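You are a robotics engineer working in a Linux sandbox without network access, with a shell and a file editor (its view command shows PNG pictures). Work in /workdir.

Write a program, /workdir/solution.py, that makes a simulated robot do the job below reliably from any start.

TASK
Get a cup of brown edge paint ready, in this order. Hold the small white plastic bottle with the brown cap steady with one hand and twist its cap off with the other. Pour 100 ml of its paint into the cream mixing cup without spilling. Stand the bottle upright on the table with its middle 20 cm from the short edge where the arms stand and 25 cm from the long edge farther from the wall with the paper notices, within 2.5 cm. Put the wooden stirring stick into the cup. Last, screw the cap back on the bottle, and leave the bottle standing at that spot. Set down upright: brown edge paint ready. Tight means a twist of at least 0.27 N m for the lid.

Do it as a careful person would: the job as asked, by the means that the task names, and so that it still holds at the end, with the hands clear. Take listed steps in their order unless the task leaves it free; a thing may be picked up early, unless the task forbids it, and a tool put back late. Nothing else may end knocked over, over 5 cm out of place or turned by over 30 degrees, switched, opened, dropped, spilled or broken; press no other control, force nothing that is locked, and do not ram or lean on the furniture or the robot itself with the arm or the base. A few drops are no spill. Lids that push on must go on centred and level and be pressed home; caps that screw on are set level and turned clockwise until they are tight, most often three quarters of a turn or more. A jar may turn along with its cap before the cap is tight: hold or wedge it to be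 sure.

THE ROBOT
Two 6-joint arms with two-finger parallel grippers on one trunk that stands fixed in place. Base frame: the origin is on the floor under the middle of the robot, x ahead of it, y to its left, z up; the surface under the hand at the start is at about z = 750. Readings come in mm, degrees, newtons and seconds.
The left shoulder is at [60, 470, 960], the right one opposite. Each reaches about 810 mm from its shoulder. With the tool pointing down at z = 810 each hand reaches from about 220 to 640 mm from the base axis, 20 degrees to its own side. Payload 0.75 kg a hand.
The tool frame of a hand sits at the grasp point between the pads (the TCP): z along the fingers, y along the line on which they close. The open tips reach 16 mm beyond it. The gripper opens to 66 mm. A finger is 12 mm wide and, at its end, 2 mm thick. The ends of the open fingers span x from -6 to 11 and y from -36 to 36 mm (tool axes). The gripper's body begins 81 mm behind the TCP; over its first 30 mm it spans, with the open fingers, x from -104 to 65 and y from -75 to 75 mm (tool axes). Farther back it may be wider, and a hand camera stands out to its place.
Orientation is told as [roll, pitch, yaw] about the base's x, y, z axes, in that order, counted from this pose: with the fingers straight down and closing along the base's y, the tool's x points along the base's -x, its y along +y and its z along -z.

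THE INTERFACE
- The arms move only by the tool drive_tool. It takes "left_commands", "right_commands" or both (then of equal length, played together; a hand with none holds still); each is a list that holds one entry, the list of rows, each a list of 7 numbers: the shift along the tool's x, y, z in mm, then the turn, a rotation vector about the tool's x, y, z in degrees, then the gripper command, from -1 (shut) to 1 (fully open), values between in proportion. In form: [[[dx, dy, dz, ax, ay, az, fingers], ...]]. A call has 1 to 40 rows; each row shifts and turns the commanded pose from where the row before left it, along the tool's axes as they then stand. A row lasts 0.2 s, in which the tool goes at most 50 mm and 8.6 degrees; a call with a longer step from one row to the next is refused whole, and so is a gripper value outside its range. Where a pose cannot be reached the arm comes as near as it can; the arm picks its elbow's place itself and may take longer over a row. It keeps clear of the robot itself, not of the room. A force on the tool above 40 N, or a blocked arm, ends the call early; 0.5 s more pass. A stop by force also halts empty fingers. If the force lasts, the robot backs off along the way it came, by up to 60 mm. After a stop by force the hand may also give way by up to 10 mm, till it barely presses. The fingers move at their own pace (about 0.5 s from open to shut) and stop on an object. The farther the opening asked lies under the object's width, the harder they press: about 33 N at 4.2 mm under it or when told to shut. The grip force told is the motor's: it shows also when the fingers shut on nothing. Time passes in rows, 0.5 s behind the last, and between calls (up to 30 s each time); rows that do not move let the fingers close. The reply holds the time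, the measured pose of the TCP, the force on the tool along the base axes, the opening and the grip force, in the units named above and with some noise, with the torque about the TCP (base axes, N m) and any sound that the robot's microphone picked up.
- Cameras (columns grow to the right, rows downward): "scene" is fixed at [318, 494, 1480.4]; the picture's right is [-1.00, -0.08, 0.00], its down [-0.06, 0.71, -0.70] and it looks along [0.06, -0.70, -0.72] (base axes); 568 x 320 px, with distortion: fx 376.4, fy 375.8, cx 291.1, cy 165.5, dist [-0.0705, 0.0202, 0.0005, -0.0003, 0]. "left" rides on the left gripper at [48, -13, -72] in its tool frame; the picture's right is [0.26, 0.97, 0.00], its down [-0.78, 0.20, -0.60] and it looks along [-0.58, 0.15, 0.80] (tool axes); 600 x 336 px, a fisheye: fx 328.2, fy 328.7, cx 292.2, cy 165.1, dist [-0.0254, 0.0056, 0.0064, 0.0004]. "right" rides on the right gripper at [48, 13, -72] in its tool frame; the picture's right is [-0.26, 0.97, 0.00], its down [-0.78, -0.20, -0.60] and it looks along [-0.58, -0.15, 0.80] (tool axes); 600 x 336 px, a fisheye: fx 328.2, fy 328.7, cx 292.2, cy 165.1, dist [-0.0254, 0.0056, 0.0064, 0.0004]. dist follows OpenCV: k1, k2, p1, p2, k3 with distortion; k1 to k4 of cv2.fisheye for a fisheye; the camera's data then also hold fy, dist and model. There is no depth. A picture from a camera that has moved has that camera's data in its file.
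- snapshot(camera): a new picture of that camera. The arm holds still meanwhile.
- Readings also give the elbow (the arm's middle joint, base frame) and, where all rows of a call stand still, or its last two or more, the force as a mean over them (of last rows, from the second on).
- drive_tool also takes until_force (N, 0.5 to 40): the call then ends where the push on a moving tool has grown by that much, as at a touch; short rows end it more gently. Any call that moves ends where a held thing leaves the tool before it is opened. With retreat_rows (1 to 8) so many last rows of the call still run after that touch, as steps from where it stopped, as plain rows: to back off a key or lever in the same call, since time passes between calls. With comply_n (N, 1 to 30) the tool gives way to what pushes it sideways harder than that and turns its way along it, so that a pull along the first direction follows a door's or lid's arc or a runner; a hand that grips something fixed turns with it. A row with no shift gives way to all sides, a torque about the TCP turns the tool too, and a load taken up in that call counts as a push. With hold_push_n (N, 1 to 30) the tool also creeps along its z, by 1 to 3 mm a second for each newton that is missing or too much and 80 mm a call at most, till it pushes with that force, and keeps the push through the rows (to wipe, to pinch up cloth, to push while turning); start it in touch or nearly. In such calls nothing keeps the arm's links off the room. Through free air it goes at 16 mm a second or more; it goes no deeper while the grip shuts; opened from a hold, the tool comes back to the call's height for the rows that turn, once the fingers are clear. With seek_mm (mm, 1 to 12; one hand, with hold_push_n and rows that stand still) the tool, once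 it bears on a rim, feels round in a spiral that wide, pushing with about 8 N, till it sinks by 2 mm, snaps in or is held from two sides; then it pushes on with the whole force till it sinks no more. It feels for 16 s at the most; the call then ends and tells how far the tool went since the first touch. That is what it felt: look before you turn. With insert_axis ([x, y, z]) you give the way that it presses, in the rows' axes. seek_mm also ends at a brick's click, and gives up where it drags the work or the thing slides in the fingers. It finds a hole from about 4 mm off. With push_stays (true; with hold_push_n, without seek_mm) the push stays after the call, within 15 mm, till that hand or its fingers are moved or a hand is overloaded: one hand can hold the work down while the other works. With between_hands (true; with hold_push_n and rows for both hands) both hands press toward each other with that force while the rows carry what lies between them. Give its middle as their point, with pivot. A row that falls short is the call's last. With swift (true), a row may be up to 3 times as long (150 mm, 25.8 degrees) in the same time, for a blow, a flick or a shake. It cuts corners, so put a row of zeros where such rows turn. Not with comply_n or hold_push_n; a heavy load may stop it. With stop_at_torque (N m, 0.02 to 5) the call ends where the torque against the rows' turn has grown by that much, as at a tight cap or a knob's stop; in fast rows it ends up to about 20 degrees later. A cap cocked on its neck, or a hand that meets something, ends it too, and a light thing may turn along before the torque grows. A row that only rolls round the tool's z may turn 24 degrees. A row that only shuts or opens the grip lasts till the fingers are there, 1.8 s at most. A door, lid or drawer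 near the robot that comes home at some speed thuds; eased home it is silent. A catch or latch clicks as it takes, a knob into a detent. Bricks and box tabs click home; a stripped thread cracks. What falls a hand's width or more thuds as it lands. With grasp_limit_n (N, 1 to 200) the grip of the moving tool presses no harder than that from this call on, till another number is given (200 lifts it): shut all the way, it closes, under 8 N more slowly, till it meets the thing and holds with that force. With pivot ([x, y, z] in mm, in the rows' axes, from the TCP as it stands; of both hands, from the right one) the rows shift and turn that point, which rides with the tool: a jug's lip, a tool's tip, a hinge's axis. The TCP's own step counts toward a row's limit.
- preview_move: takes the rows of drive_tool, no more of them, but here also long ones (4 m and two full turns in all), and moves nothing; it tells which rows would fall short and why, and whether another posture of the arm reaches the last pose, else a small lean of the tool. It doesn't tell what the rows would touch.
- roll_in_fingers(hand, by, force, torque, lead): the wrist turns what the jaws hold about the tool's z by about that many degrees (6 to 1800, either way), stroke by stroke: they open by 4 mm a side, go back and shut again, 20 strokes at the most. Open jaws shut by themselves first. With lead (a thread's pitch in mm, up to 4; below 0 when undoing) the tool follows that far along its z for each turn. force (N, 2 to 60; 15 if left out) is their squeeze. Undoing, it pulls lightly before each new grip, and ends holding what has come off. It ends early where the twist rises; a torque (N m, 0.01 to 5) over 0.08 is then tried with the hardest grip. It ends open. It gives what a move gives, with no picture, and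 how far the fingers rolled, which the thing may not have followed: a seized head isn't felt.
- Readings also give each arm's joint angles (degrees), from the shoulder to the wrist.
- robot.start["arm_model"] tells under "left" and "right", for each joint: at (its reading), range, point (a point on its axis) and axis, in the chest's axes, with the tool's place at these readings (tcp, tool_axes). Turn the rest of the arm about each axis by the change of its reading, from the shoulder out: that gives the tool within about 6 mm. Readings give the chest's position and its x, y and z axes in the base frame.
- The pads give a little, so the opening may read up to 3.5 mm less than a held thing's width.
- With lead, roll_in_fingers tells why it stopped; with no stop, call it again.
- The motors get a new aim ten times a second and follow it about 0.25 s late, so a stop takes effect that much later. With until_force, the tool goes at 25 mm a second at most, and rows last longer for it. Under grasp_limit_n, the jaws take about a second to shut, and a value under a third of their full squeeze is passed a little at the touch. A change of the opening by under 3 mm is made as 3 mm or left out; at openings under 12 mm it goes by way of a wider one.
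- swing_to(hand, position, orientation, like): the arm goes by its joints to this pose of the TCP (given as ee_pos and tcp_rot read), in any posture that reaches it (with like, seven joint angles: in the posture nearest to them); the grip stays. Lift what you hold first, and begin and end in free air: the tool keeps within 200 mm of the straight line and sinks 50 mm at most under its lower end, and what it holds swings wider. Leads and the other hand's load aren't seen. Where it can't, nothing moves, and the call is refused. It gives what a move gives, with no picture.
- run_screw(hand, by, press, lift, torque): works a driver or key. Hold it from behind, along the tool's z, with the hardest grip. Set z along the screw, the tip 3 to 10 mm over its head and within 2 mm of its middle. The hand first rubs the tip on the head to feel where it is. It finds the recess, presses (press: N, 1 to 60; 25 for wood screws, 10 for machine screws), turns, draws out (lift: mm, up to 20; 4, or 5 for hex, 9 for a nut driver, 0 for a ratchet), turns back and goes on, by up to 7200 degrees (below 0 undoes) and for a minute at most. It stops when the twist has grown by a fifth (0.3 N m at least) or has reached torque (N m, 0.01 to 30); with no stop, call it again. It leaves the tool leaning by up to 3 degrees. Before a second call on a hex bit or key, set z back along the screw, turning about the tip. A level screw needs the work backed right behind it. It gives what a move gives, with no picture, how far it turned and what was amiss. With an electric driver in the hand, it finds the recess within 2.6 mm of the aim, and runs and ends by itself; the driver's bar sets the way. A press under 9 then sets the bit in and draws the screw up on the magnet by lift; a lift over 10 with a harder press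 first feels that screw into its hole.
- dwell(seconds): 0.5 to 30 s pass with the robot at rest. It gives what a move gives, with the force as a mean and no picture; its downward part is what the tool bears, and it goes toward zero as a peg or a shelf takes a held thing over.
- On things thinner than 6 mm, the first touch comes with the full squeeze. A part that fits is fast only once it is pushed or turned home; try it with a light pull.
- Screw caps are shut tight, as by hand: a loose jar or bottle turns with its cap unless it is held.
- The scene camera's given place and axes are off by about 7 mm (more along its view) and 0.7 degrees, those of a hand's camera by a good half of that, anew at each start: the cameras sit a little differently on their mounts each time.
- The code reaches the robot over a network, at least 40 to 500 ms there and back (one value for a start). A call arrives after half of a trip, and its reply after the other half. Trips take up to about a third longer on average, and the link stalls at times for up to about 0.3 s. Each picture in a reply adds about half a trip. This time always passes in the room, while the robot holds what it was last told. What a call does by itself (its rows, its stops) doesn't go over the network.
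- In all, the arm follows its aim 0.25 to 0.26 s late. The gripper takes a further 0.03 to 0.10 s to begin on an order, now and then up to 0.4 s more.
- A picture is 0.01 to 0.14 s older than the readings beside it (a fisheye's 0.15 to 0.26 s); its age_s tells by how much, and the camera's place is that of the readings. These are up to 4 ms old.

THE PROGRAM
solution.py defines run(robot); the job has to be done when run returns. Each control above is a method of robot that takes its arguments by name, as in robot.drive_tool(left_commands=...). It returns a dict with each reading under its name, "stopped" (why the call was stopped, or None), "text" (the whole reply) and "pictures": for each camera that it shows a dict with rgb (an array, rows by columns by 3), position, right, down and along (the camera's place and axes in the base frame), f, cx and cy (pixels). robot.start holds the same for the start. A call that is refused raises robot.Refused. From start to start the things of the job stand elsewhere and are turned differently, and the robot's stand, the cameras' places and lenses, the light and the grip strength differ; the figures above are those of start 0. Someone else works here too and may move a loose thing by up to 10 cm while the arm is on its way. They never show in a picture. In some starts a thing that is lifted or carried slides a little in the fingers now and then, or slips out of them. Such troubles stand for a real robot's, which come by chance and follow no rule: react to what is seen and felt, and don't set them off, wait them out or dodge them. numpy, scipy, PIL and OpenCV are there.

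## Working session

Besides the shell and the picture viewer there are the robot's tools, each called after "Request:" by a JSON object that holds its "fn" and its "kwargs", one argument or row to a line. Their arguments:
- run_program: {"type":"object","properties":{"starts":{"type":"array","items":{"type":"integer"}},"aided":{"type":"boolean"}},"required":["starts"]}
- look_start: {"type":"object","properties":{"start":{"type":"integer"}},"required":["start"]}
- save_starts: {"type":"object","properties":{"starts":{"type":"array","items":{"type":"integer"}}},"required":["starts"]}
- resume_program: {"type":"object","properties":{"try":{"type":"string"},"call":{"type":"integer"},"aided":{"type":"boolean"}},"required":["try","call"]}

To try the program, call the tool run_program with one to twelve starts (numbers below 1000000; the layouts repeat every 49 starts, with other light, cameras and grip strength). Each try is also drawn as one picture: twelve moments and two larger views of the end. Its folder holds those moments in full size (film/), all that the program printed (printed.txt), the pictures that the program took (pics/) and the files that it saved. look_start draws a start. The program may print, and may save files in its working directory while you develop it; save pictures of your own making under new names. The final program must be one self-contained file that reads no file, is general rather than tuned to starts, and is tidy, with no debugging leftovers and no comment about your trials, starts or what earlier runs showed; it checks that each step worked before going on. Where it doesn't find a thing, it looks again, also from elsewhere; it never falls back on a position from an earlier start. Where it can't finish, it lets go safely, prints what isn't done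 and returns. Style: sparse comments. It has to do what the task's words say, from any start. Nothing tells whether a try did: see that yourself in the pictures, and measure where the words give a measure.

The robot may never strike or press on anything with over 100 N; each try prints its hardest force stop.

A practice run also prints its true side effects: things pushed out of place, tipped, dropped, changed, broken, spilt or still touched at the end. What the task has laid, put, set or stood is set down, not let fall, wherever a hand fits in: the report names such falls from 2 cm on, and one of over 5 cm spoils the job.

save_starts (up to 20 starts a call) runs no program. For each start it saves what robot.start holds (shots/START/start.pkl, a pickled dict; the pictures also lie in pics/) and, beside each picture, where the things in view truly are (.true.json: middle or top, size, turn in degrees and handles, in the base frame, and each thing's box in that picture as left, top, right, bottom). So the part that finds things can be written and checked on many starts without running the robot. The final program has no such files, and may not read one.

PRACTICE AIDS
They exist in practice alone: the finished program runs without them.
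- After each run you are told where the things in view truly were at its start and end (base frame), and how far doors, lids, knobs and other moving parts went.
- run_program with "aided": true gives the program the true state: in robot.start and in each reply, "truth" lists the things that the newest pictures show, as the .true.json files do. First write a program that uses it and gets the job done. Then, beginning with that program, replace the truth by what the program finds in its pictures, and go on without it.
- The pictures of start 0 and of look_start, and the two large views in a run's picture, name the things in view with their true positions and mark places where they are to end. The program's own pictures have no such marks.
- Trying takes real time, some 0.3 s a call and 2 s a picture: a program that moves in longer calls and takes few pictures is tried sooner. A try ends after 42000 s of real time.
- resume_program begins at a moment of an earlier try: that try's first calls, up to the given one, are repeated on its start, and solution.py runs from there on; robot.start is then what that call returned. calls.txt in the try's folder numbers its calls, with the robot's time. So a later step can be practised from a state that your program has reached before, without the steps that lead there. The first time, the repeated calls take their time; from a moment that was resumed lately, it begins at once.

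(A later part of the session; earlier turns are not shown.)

View /workdir/view/a.png

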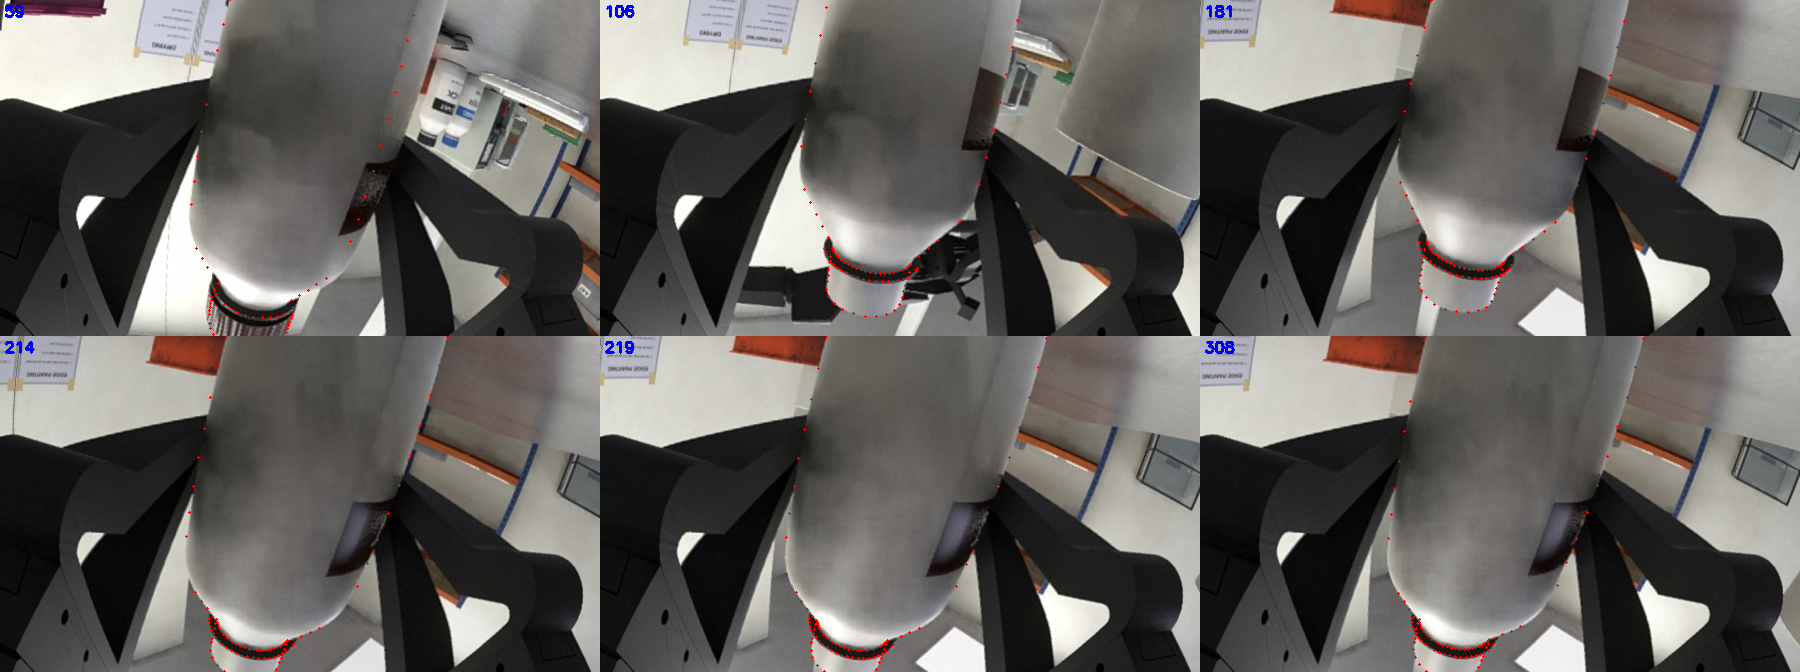

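```bash
cd /workdir; ls; wc -l dev/*.py; cat dev/build.sh; cat dev/motion.py
```

```text
dev
pics
runs
shots
solution.py
start0
view
    14 dev/an1.py
    62 dev/base.py
    40 dev/body.py
    29 dev/cal1.py
    30 dev/cal2.py
    18 dev/d1.py
     8 dev/d2.py
     5 dev/ed.py
    43 dev/env.py
    63 dev/fing.py
   327 dev/finish.py
   271 dev/job.py
    30 dev/jumps.py
    27 dev/lib.py
    28 dev/logw.py
    12 dev/lst.py
    10 dev/m2.py
    72 dev/mock.py
    11 dev/mos.py
   299 dev/motion.py
    21 dev/notes.py
    19 dev/ov.py
   100 dev/plan.py
     9 dev/q1.py
    38 dev/q10.py
     6 dev/q2.py
    12 dev/q3.py
    11 dev/q4.py
     8 dev/q5.py
    20 dev/q6.py
    11 dev/q7.py
    18 dev/q8.py
     6 dev/q9.py
   286 dev/shapes.py
   503 dev/steps.py
    10 dev/t1.py
    18 dev/t2.py
     9 dev/t3.py
    32 dev/t4.py
    16 dev/t5.py
    17 dev/t6.py
    26 dev/t7.py
    16 dev/t8.py
    19 dev/t9.py
   158 dev/vision.py
    45 dev/wrap.py
    34 dev/x3.py
    56 dev/x4.py
    39 dev/x5.py
    15 dev/x6.py
    29 dev/x7.py
  3006 total
cd /workdir; cat dev/{motion,body,vision,shapes,plan,job,steps,finish,wrap}.py > solution.py
[ -n "$1" ] && sed -i "s/^RESUME=None/RESUME=('$1','$2','${3:-$2}')/" solution.py
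python -c "import ast;ast.parse(open('solution.py').read())"
import collections
import contextlib
import itertools
import math

import cv2
import numpy as np

UP = np.array([0.0, 0.0, 1.0])
DOWN = np.diag([-1.0, 1.0, -1.0])
NOTHING = np.zeros((0, 4))


def rot(v):
    return cv2.Rodrigues(np.radians(np.asarray(v, float)))[0]


def rotvec(R):
    w = np.array([R[2, 1] - R[1, 2], R[0, 2] - R[2, 0], R[1, 0] - R[0, 1]]) / 2
    s, c = np.linalg.norm(w), (np.trace(R) - 1) / 2
    if s < 1e-4 and c < 0:
        return np.degrees(cv2.Rodrigues(R)[0].ravel())
    return w * math.degrees(math.atan2(s, c)) / max(s, 1e-12)


def rx(a):
    c, s = math.cos(math.radians(a)), math.sin(math.radians(a))
    return np.array([[1, 0, 0], [0, c, -s], [0, s, c]])


def ry(a):
    c, s = math.cos(math.radians(a)), math.sin(math.radians(a))
    return np.array([[c, 0, s], [0, 1, 0], [-s, 0, c]])


def rz(a):
    c, s = math.cos(math.radians(a)), math.sin(math.radians(a))
    return np.array([[c, -s, 0], [s, c, 0], [0, 0, 1]])


def unit(v):
    v = np.asarray(v, float)
    return v / np.maximum(np.linalg.norm(v, axis=-1, keepdims=True), 1e-12)


def norm(v):
    return float(np.linalg.norm(v))


def between(a, b):
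    """The least turn that takes direction a to direction b."""
    w = np.cross(a, b)
    return rot(unit(w) * math.degrees(math.atan2(norm(w), a @ b)))


def bearing(v):
    return math.degrees(math.atan2(v[1], v[0]))


def aim(heading, pitch, roll=0.0):
    """Tool axes with z toward heading, pitched down, and the camera underneath."""
    return rz(heading) @ ry(pitch - 90) @ DOWN @ rz(roll)


def wrap(a):
    return (a + 180.0) % 360.0 - 180.0


class Stuck(Exception):
    pass


class Arm:
    FLANGE = np.array([[0.0, 0, 1], [0, 1, 0], [-1, 0, 0]])
    UPPER, FORE, HAND, CRANK = 305.9, 300.0, 200.0, 11.31
    LOW = np.array([-172.0, -100, 16, -172, -102, -172])
    HIGH = np.array([172.0, 68.5, 170, 172, 123, 172])
    LAG = np.array([[-0.15, -0.55, -0.65, -0.25, 0.05, -0.25], [0.15, 1.6, 0.35, 0.25, 0.5, 0.25]])
    SPREAD = np.array([0.25, 1.1, 0.5, 0.3, 0.5, 0.3])
    FINE = np.array([0.05, 0.07, 0.1, 0.2, 0.2, 0.2])

    def __init__(self, robot, name):
        self.robot, self.name = robot, name
        self.sign = np.array([-1, 1, 1, -1, 1, -1]) if name == "left" else np.ones(6)
        self.shoulder = np.array([60.0, 470.0 if name == "left" else -470.0, 960.0])
        self.fingers, self.lag, self.offset = 1.0, self.LAG.copy(), np.zeros(6)
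        self.other, self.holds, self.load = None, None, NOTHING
        self.read(robot.start)
        self.resync()

    def forward(self, q):
        turn = rz(q[0])
        elbow = self.shoulder + self.UPPER * (turn @ ry(q[1] + self.CRANK - 90))[:, 0]
        fore = turn @ ry(q[1] + q[2] - 90)
        R = fore @ rx(q[3]) @ ry(q[4]) @ rx(q[5]) @ self.FLANGE
        return elbow + self.FORE * fore[:, 0] + self.HAND * R[:, 2], R

    def inverse(self, p, R, near):
        d = p - self.HAND * R[:, 2] - self.shoulder
        bend = math.acos(max(-1, min(1, (d @ d - self.UPPER**2 - self.FORE**2) / (2 * self.UPPER * self.FORE))))
        rise = math.atan2(d[2], math.hypot(d[0], d[1])) + math.atan2(self.FORE * math.sin(bend), self.UPPER + self.FORE * math.cos(bend))
        arm = [bearing(d), 90 - self.CRANK - math.degrees(rise), math.degrees(bend) + self.CRANK]
        W = (rz(arm[0]) @ ry(arm[1] + arm[2] - 90)).T @ R @ self.FLANGE.T
        b = math.degrees(math.acos(max(-1, min(1, W[0, 0]))))
        a, c = math.degrees(math.atan2(W[1, 0], -W[2, 0])), math.degrees(math.atan2(W[0, 1], W[0, 2]))
        wrists = np.array([(a, b, c), (a + 180, -b, c + 180)])
        wrists[:, ::2] = near[3::2] + wrap(wrists[:, ::2] - near[3::2])
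        return np.r_[arm, wrists[np.abs(wrists - near[3:]).sum(1).argmin()]]

    def fk(self, q):
        """The tool's true pose at these joint readings, which are off by self.offset."""
        return self.forward(q + self.offset)

    def ik(self, p, R, near, slack=0.0):
        q = self.inverse(p, R, near + self.offset) - self.offset
        return q if (q > self.LOW - slack).all() and (q < self.HIGH + slack).all() else None

    def balls(self, q=None, width=None, load=None):
        q = self.q if q is None else q
        p, R = self.fk(q)
        elbow = self.shoulder + self.UPPER * (rz(q[0]) @ ry(q[1] + self.CRANK - 90))[:, 0]
        hand = hand_balls(self.width if width is None else width, np.sign(self.shoulder[1]))
        return np.vstack([chain(p - self.HAND * R[:, 2], elbow, [32, 38, 42, 32, 28, 28, 32, 42]),
                          chain(elbow, self.shoulder, [42, 40, 36, 36, 36, 45]), placed(np.vstack([hand, self.load if load is None else load]), p, R)])

    def strain(self, path):
        """A cost for nearing a straight wrist, a straight elbow or a joint's end."""
        q = np.array(path)
        ends = np.maximum(0, 9 - np.minimum(q - self.LOW, self.HIGH - q)).sum(1)
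        return float((np.maximum(0, 22 - np.abs(q[:, 4])) + 0.6 * np.maximum(0, 45 - q[:, 2]) + 2 * ends).max())

    def traces(self, poses, start):
        """Joint paths through the poses: onward from start, or else one for each posture of the wrist."""
        firsts = [start]
        if start is None:
            q = self.inverse(*poses[0], np.zeros(6))
            firsts = [wrap(q), wrap(q * [1, 1, 1, 1, -1, 1] + [0, 0, 0, 180, 0, 180])]
        for q in firsts:
            path = []
            for p, R in poses:
                q, last = self.ik(p, R, q), q
                if q is None or np.abs(q - last).max() > 70:
                    break
                path.append(q)
            else:
                yield path

    def folded(self, inward):
        return np.array([inward * self.sign[0], -40, 135, 0, 80, np.clip(self.goal[5], -90, 90)])

    def detours(self, start, q):
        """Joint paths to q, more or less raised, on which the wrist is only straightened while it does not turn."""
        if start[4] * q[4] > (200 if np.abs(q - start)[[3, 5]].max() > 25 else 0):
            yield [start, q]
        for raised in itertools.product((0, 12, 25, 40), repeat=2):
            ends = np.array([start, q]) - np.outer(raised, [0, 1, 0, 0, 0, 0])
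            side, spare = np.sign(ends[:, 4]), np.maximum(np.abs(ends[:, 4]) - 20, 0)
            ends[:, 1], ends[:, 4] = np.maximum(ends[:, 1], -70), side * (20 + spare)
            if side[0] == side[1]:
                yield [start, *ends, q]
            for share in (spare[0] / max(spare.sum(), 1), 0, 1) if side[0] != side[1] else ():
                middle = np.tile(ends[0] + share * (ends[1] - ends[0]), (2, 1))
                middle[:, 4] = 20 * side
                yield [start, ends[0], *middle, ends[1], q]

    def read(self, reply):
        roll, pitch, yaw = reply[self.name + "_tcp_rot"]
        joints = np.delete(np.array(reply[self.name + "_joint angles"], float), 2) * self.sign
        self.q = self.inverse(np.array(reply[self.name + "_ee_pos"], float), rz(yaw) @ ry(pitch) @ rx(roll) @ DOWN, joints)
        self.p, self.R = self.fk(self.q)
        self.reply, self.width = reply, reply[self.name + "_grip_width"]
        self.twist = -np.array(reply[self.name + "_torque"]) @ self.R[:, 2]
        self.force = np.array(reply.get(self.name + "_mean force", reply[self.name + "_ft_force"]), float)  #D

    def call(self, control, **arguments):
        reply = getattr(self.robot, control)(**arguments)
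        self.read(reply)
        self.other.read(reply)

    def resync(self):
        self.cmd, self.goal = self.q.copy(), self.q.copy()

    def rows(self, path):
        rows, last = [], self.cmd
        for q in path:
            (p, R), (p1, R1) = self.forward(last), self.forward(q)
            n = int(max(np.linalg.norm(p1 - p) / 46, np.linalg.norm(rotvec(R.T @ R1)) / 8.3)) + 1
            for step in np.linspace(last, q, n + 1)[1:]:
                p1, R1 = self.forward(step)
                rows.append([*map(float, R.T @ (p1 - p)), *map(float, rotvec(R.T @ R1)), float(self.fingers)])
                p, R = p1, R1
            last = q
        return rows

    def play(self, path, **options):
        """Run a path of joint commands; tells why it was stopped, if it was."""
        rows = self.rows(path)
        for i in range(0, len(rows), 40):
            self.call("drive_tool", **{self.name + "_commands": [rows[i:i + 40]]}, **options)
            if self.reply["stopped"]:
                self.resync()
                return self.reply["stopped"]
            if any("out of reach" in key for key in self.reply):
                note("FELL SHORT", [v for k, v in self.reply.items() if "reach" in k])  #D
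                return self.swing(self.q) or "a pose was out of reach"
        self.cmd = np.array(path[-1])
        if np.abs(self.cmd - self.q).max() > 25:
            self.cmd, self.goal = [self.inverse(*self.forward(q), self.q) for q in (self.cmd, self.goal)]
        return None

    def swing(self, q):
        """Go to q by the joints, which also sets the commanded pose anew."""
        command = q - self.lag.mean(0)
        p, R = self.forward(command)
        R = R @ DOWN
        angles = [bearing(R[2, :0:-1]), -math.degrees(math.asin(np.clip(R[2, 0], -1, 1))), bearing(R[:, 0])]
        self.call("swing_to", hand=self.name, position=p.tolist(), orientation=angles, like=np.insert(q * self.sign, 2, 0).tolist())
        self.cmd, self.goal = (self.q, self.q) if self.reply["stopped"] else (command, q)
        return self.reply["stopped"]

    def pace(self, points, speed, turn):
        """Resample a chain of joint positions into rows, easing in and out."""
        points = np.array(points)
        fine = np.vstack([np.linspace(a, b, max(2, int(np.abs(b - a).max() / 2) + 2))[:-1]
                          for a, b in zip(points, points[1:])] + [points[-1:]])
        poses = [self.fk(q) for q in fine]
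        cost = [max(np.linalg.norm(b[0] - a[0]) / speed, np.linalg.norm(rotvec(a[1].T @ b[1])) / turn,
                    np.abs(qb - qa).max() / 9, 1e-6) for a, b, qa, qb in zip(poses, poses[1:], fine, fine[1:])]
        along = np.r_[0, np.cumsum(cost)]
        n = int(math.ceil(along[-1])) + (2 if along[-1] > 0.6 else 0)
        steps = np.minimum(np.minimum(np.arange(1, n + 1), np.arange(n, 0, -1)) / 2.5, 1)
        at = np.cumsum(steps) / steps.sum() * along[-1]
        return np.array([np.interp(at, along, fine[:, j]) for j in range(6)]).T

    def line(self, p, R):
        """The joint path along a straight line to this pose, as far as the arm reaches, and what share of the line that is."""
        path, (p0, R0) = [self.goal], self.fk(self.goal)
        turn = rotvec(R0.T @ R)
        n = int(max(norm(p - p0) / 8, norm(turn) / 3)) + 1
        for t in np.arange(1, n + 1) / n:
            q = self.ik(p0 + t * (p - p0), R0 @ rot(t * turn), path[-1], 1.4)
            if q is None:
                break
            path.append(q)
        return path, (len(path) - 1) / n

    def drive(self, path, free=True, **options):
        """Lead each joint by the lag that its friction causes, and in free air learn that lag."""
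        at, command, way, commands = self.q, self.cmd, np.zeros(6), []
        turned = at
        for q in path:
            step = np.sign(q - at) * (np.abs(q - at) > self.FINE)
            turned = np.where(step * way < 0, at, turned)
            way, at = np.where(step != 0, step, way), np.where(step != 0, q, at)
            command = np.where(step > 0, q - self.lag[0], np.where(step < 0, q - self.lag[1], command))
            commands.append(command)
        self.goal = np.array(path[-1])
        stopped = self.play(commands, **options)
        if free and not stopped:
            short = at - self.q
            stuck = (self.q - turned) * way < 0.05
            change = np.where(stuck, way * np.maximum(np.abs(short), 0.08 * (self.LAG[1] - self.LAG[0])), 0.7 * short)
            self.lag = np.clip(self.lag - change * [way > 0, way < 0], self.LAG - self.SPREAD, self.LAG + self.SPREAD)
        return stopped

    def follow(self, points, speed=30.0, turn=6.0, **options):
        points = np.array([self.goal, *points])
        # Rows cannot take the wrist through straight.
        for i in np.flatnonzero(points[:-1, 4] * points[1:, 4] < 0):
            a, b = points[i:i + 2]
            before, after = [a + (b - a) * np.clip((a[4] - bend * np.sign(a[4])) / (a[4] - b[4]), 0, 1) for bend in (20, -20)]
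            return (self.follow([*points[1:i + 1], before], speed, turn, **options) or self.swing(after)
                    or self.follow(points[i + 1:], speed, turn, **options))
        return self.drive(self.pace(points, speed, turn), **options)

    def go(self, p, R=None, settle=0.0, least=1.0, **options):
        path, share = self.line(np.asarray(p, float), self.fk(self.goal)[1] if R is None else R)
        if share < least:
            raise Stuck(f"the {self.name} hand cannot reach {np.round(p)}")
        stopped = self.follow(path, **options)
        if settle and not stopped:
            self.settle(settle)
        return stopped

    def settle(self, tolerance=1.0, tries=5):
        p, R = self.fk(self.goal)
        for _ in range(tries):
            if np.linalg.norm(self.p - p) < tolerance and np.linalg.norm(rotvec(R.T @ self.R)) < 0.6 * tolerance:
                break
            self.drive([self.goal])

    def relax(self):
        """Command the middle of each joint's friction band, so that the arm does not creep."""
        self.play([self.q - self.lag.mean(0)])
        self.goal = self.q.copy()

    def grip(self, opening, rows=1, **options):
        self.fingers = float(np.clip(opening / 33.0 - 1, -1, 1))
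        return self.play([self.cmd] * rows, **options)
```

```bash
cd /workdir; cat dev/body.py dev/vision.py
```

```text
BODY_BALLS = 25


def hand_balls(width, side):
    """Balls (x, y, z, radius) that cover a gripper, in its tool frame."""
    finger = [(3, 2, 11, 5.5), (3, 4.5, 1, 8.5), *[(3 + s * x, y, z, r) for s in (1, -1) for x, y, z, r in
                                                    ((5, 8, -12, 9), (10, 12, -26, 11), (16, 17, -44, 14), (14, 19, -62, 14))]]
    body = [*[(0, y, -87, 23) for y in (-58, -32, 0, 32, 58)], (0, 0, -105, 35), (-85, 0, -108, 33), (-50, 0, -112, 20),
            (54, -13 * side, -80, 16), (0, 0, -145, 32), (0, 0, -190, 32)]
    return np.array(body + [(x, s * (width / 2 + y), z, r) for s in (1, -1) for x, y, z, r in finger], float)


def placed(balls, p, R):
    return np.c_[balls[:, :3] @ R.T + p, balls[:, 3]]


def chain(a, b, radii):
    return np.c_[np.linspace(a, b, len(radii)), radii]


def bottle_balls(mouth, axis):
    depths, radii = np.array([[7, 22, 50, 68, 88, 108, 128], [17, 19, 29, 30, 30, 30, 31]])
    return np.c_[mouth - np.outer(depths, axis), radii]


def post_gap(balls, top, radius):
    out, above = np.linalg.norm(balls[:, :2] - top[:2], axis=1) - radius, balls[:, 2] - top[2]
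    return (np.hypot(np.maximum(out, 0), np.maximum(above, 0)) + np.minimum(np.maximum(out, above), 0) - balls[:, 3]).min()


def ball_gap(a, b):
    return (np.linalg.norm(a[:, None, :3] - b[:, :3], axis=-1) - a[:, 3:] - b[:, 3]).min()


def in_sight(eye, P, balls):
    rays, centres = P - eye, balls[:, :3] - eye
    share = np.clip(rays @ centres.T / (rays * rays).sum(1)[:, None], 0, 1)
    return (np.linalg.norm(share[..., None] * rays[:, None] - centres, axis=-1) > balls[:, 3]).all(1)


class View:
    """A picture with its camera model and the distance of whatever hides part of it."""

    def __init__(self, picture, camera):
        self.camera, self.rgb = camera, picture["rgb"].astype(np.float32)
        self.grey = np.log(self.rgb.mean(-1) + 20)
        self.size = np.array(self.rgb.shape[1::-1])
        u, _, vt = np.linalg.svd([picture["right"], picture["down"], picture["along"]])
        self.eye, self.R = np.array(picture["position"], float), u @ vt
        self.f, self.c = np.array([picture["f"], picture["fy"]]), np.array([picture["cx"], picture["cy"]])
        self.dist, self.fisheye = np.array(picture["dist"], float), picture["model"] == "fisheye"
        self.depth = np.full(self.rgb.shape[:2], 1e4, np.float32)

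    def bend(self, t):
        k, s = self.dist, t * t
        if self.fisheye:
            return t * (1 + s * (k[0] + s * (k[1] + s * (k[2] + s * k[3]))))
        return t * (1 + s * (k[0] + s * (k[1] + s * k[4])))

    def project(self, P):
        q = (np.asarray(P, float) - self.eye) @ self.R.T
        r = np.maximum(np.hypot(q[..., 0], q[..., 1]), 1e-9)
        t = np.minimum(np.arctan2(r, q[..., 2]), 1.5 if self.fisheye else 0.95)
        return q[..., :2] * (self.bend(t if self.fisheye else np.tan(t)) / r)[..., None] * self.f + self.c

    def sample(self, uv, image=None, how=cv2.INTER_LINEAR):
        image = self.rgb if image is None else image
        flat = np.asarray(uv, np.float32).reshape(-1, 2)
        places = np.resize(flat, (len(flat) // 1000 + 1, 1000, 2))
        out = cv2.remap(image, places, None, how, borderMode=cv2.BORDER_REPLICATE)
        return out.reshape(-1, *image.shape[2:])[:len(flat)].reshape(*np.shape(uv)[:-1], *image.shape[2:])

    def sees(self, P, uv=None):
        uv = self.project(P) if uv is None else uv
        free = self.sample(uv, self.depth, cv2.INTER_NEAREST) > np.linalg.norm(P - self.eye, axis=-1)
        return free & ((uv > 2) & (uv < self.size - 3)).all(-1)

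    def hide_hull(self, P, distance=0.0):
        cover = np.zeros(self.depth.shape, np.uint8)
        cv2.fillConvexPoly(cover, cv2.convexHull(np.round(self.project(P)).astype(np.int32)), 1)
        self.depth[(cover > 0) & (self.depth > distance)] = distance

    def hide_balls(self, balls):
        turn = np.linspace(0, 2 * np.pi, 12, endpoint=False)[:, None]
        for ball in balls:
            ray = ball[:3] - self.eye
            if ray @ self.R[2] > ball[3]:
                a, b = across(unit(ray))
                self.hide_hull(ball[:3] + ball[3] * (np.cos(turn) * a + np.sin(turn) * b), np.linalg.norm(ray))

    def colour(self, P):
        """The median colour at those points that are in sight."""
        seen = self.sees(P)
        return np.median(self.sample(self.project(P))[seen], 0) + 8 if seen.any() else np.full(3, np.nan)

    def grain(self, blur):
        """The direction of the edges, as cosine and sine of twice the gradient's angle."""
        r, g, b = np.moveaxis(np.log(cv2.GaussianBlur(self.rgb, (0, 0), blur) + 20), -1, 0)
        gy, gx = np.gradient(np.stack([(r + g + b) / 3, 1.5 * (r - b), r + b - 2 * g]), axis=(1, 2))
        xx, yy, xy = (gx * gx).sum(0), (gy * gy).sum(0), (gx * gy).sum(0)
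        return (np.stack([xx - yy, 2 * xy], -1) / (xx + yy + (0.018 / blur) ** 2)[..., None]).astype(np.float32)


def across(axis):
    a = unit(np.cross(axis, [1.0, 0, 0] if abs(axis[0]) < 0.8 else [0, 1.0, 0]))
    return a, np.cross(axis, a)


def lean(axis, x):
    a, b = across(axis)
    return unit(axis + math.radians(x[0]) * a + math.radians(x[1]) * b)


def grid(centre, half, step):
    axes = [np.arange(-(h // s), h // s + 1) * s for h, s in zip(half, np.broadcast_to(step, 3))]
    return np.asarray(centre, float) + np.stack(np.meshgrid(*axes), -1).reshape(-1, 3)


# An outline is (points, tangents, points just inside, kinds); a kind tells what the edge looks like.
DARK_IN, LIGHT_IN, ANY, LIGHT_LINE, DARK_LINE = range(5)


def join(*outlines):
    return tuple(np.concatenate(parts, -2) for parts in zip(*outlines))


def segment(a, b, inward, n, kind):
    P = np.linspace(a, b, n)
    return P, np.tile(unit(P[-1] - P[0]), (n, 1)), P + inward, np.full((n, 1), kind)


def contrast(profile, kinds):
    """How well each step of the colour profiles across an outline looks like its kind of edge."""
    profile = profile + 20
    grey = profile.mean(-1)
    level = grey.mean(1, keepdims=True)
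    rise = (grey[:, 5:-1] - grey[:, 1:-5]) / level
    tint = profile / grey[..., None]
    tint = np.linalg.norm(tint[:, 5:-1] - tint[:, 1:-5], axis=-1)
    line = (grey[:, 3:-3] - (grey[:, 6:] + grey[:, :-6]) / 2) / level
    return 100 * np.choose(kinds, [rise, -rise, np.hypot(rise, 2.5 * tint), line, -line])


Fit = collections.namedtuple("Fit", "x met share spread")


def fit(view, outline, x, sigma, reaches, centre=None, floor=3.0):
    """Fit outline(x) to the picture's edges. Gives x, the points that met an edge, their share and the covariance of x."""
    x = np.array(x, float)
    centre, sigma = x.copy() if centre is None else np.array(centre, float), np.asarray(sigma, float)
    for reach in reaches:
        P, T, inner, kinds = outline(x)
        uv = view.project(P)
        normal = unit(view.project(P + 0.1 * T) - uv)[:, ::-1] * [1, -1]
        normal *= np.where(((uv - view.project(inner)) * normal).sum(1) < 0, -1, 1)[:, None]
        steps = np.arange(-reach - 3, reach + 3.1, 0.5)
        strength = contrast(view.sample(uv[:, None] + normal[:, None] * steps[:, None]), kinds)
        steps = steps[3:-3]
        k = 3 + np.argmax((strength * np.exp(-0.5 * (steps / reach) ** 2))[:, 3:-3], 1)
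        i = np.arange(len(k))
        for _ in range(2):
            k = k + (strength[i, k + 1] > strength[i, k]) - (strength[i, k - 1] > strength[i, k]).astype(int)
        a, b, c = strength[i, k - 1], strength[i, k], strength[i, k + 1]
        found = steps[k] + 0.25 * np.clip((c - a) / np.maximum(2 * b - a - c, 1e-6), -1, 1)
        seen = view.sees(P, uv) & view.sees(P, uv + normal * found[:, None])
        valid = seen & (b > floor)
        J = np.stack([((view.project(outline(x + 0.02 * e)[0]) - uv) * normal).sum(1) / 0.02 for e in np.eye(len(x))], 1)
        step = np.zeros(len(x))
        for spread in np.geomspace(max(reach / 2, 0.7), max(reach / 6, 0.6), 6):
            w = 4 * valid * np.clip(b / (3 * floor), 0, 1) / (1 + ((found - J @ step) / spread) ** 2) ** 2
            step = np.linalg.solve(J.T * w @ J + np.diag(sigma**-2.0), J.T * w @ found + (centre - x) / sigma**2)
        x += step
    met = valid & (np.abs(found - J @ step) < 1.0)
    return Fit(x, met, met.sum() / (0.7 * seen.sum() + 0.3 * len(seen)), np.linalg.inv(J.T * (w / 9) @ J + np.diag(0.01 / sigma**2)))


def search(view, outline, places, step, count):
    """The few places, well apart, at which the outline runs most nearly along the picture's edges."""
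    uv = view.project(places)
    places = places[((uv > -60) & (uv < view.size + 60)).all(1)]
    if not len(places):
        return []
    pixels = step * view.f[0] / np.median(np.linalg.norm(places - view.eye, axis=1))
    grain, scores = view.grain(max(0.8, pixels / 2.5)), []
    for i in range(0, len(places), 2000):
        P, T = outline(places[i:i + 2000])[:2]
        uv = view.project(P)
        u, v = np.moveaxis(unit(view.project(P + 0.3 * T) - uv), -1, 0)
        edges, seen = view.sample(uv, grain), view.sees(P, uv)
        agree = edges[..., 0] * (v * v - u * u) - edges[..., 1] * 2 * u * v
        scores.append((agree * seen).sum(1) / (0.5 * seen.sum(1) + 0.5 * seen.shape[1]))
    scores, best = np.concatenate(scores), []
    while len(best) < count and scores.max() > 0.1:
        best.append(places[scores.argmax()])
        scores[np.linalg.norm(places - best[-1], axis=1) < 3.1 * step] = 0
    return best
```

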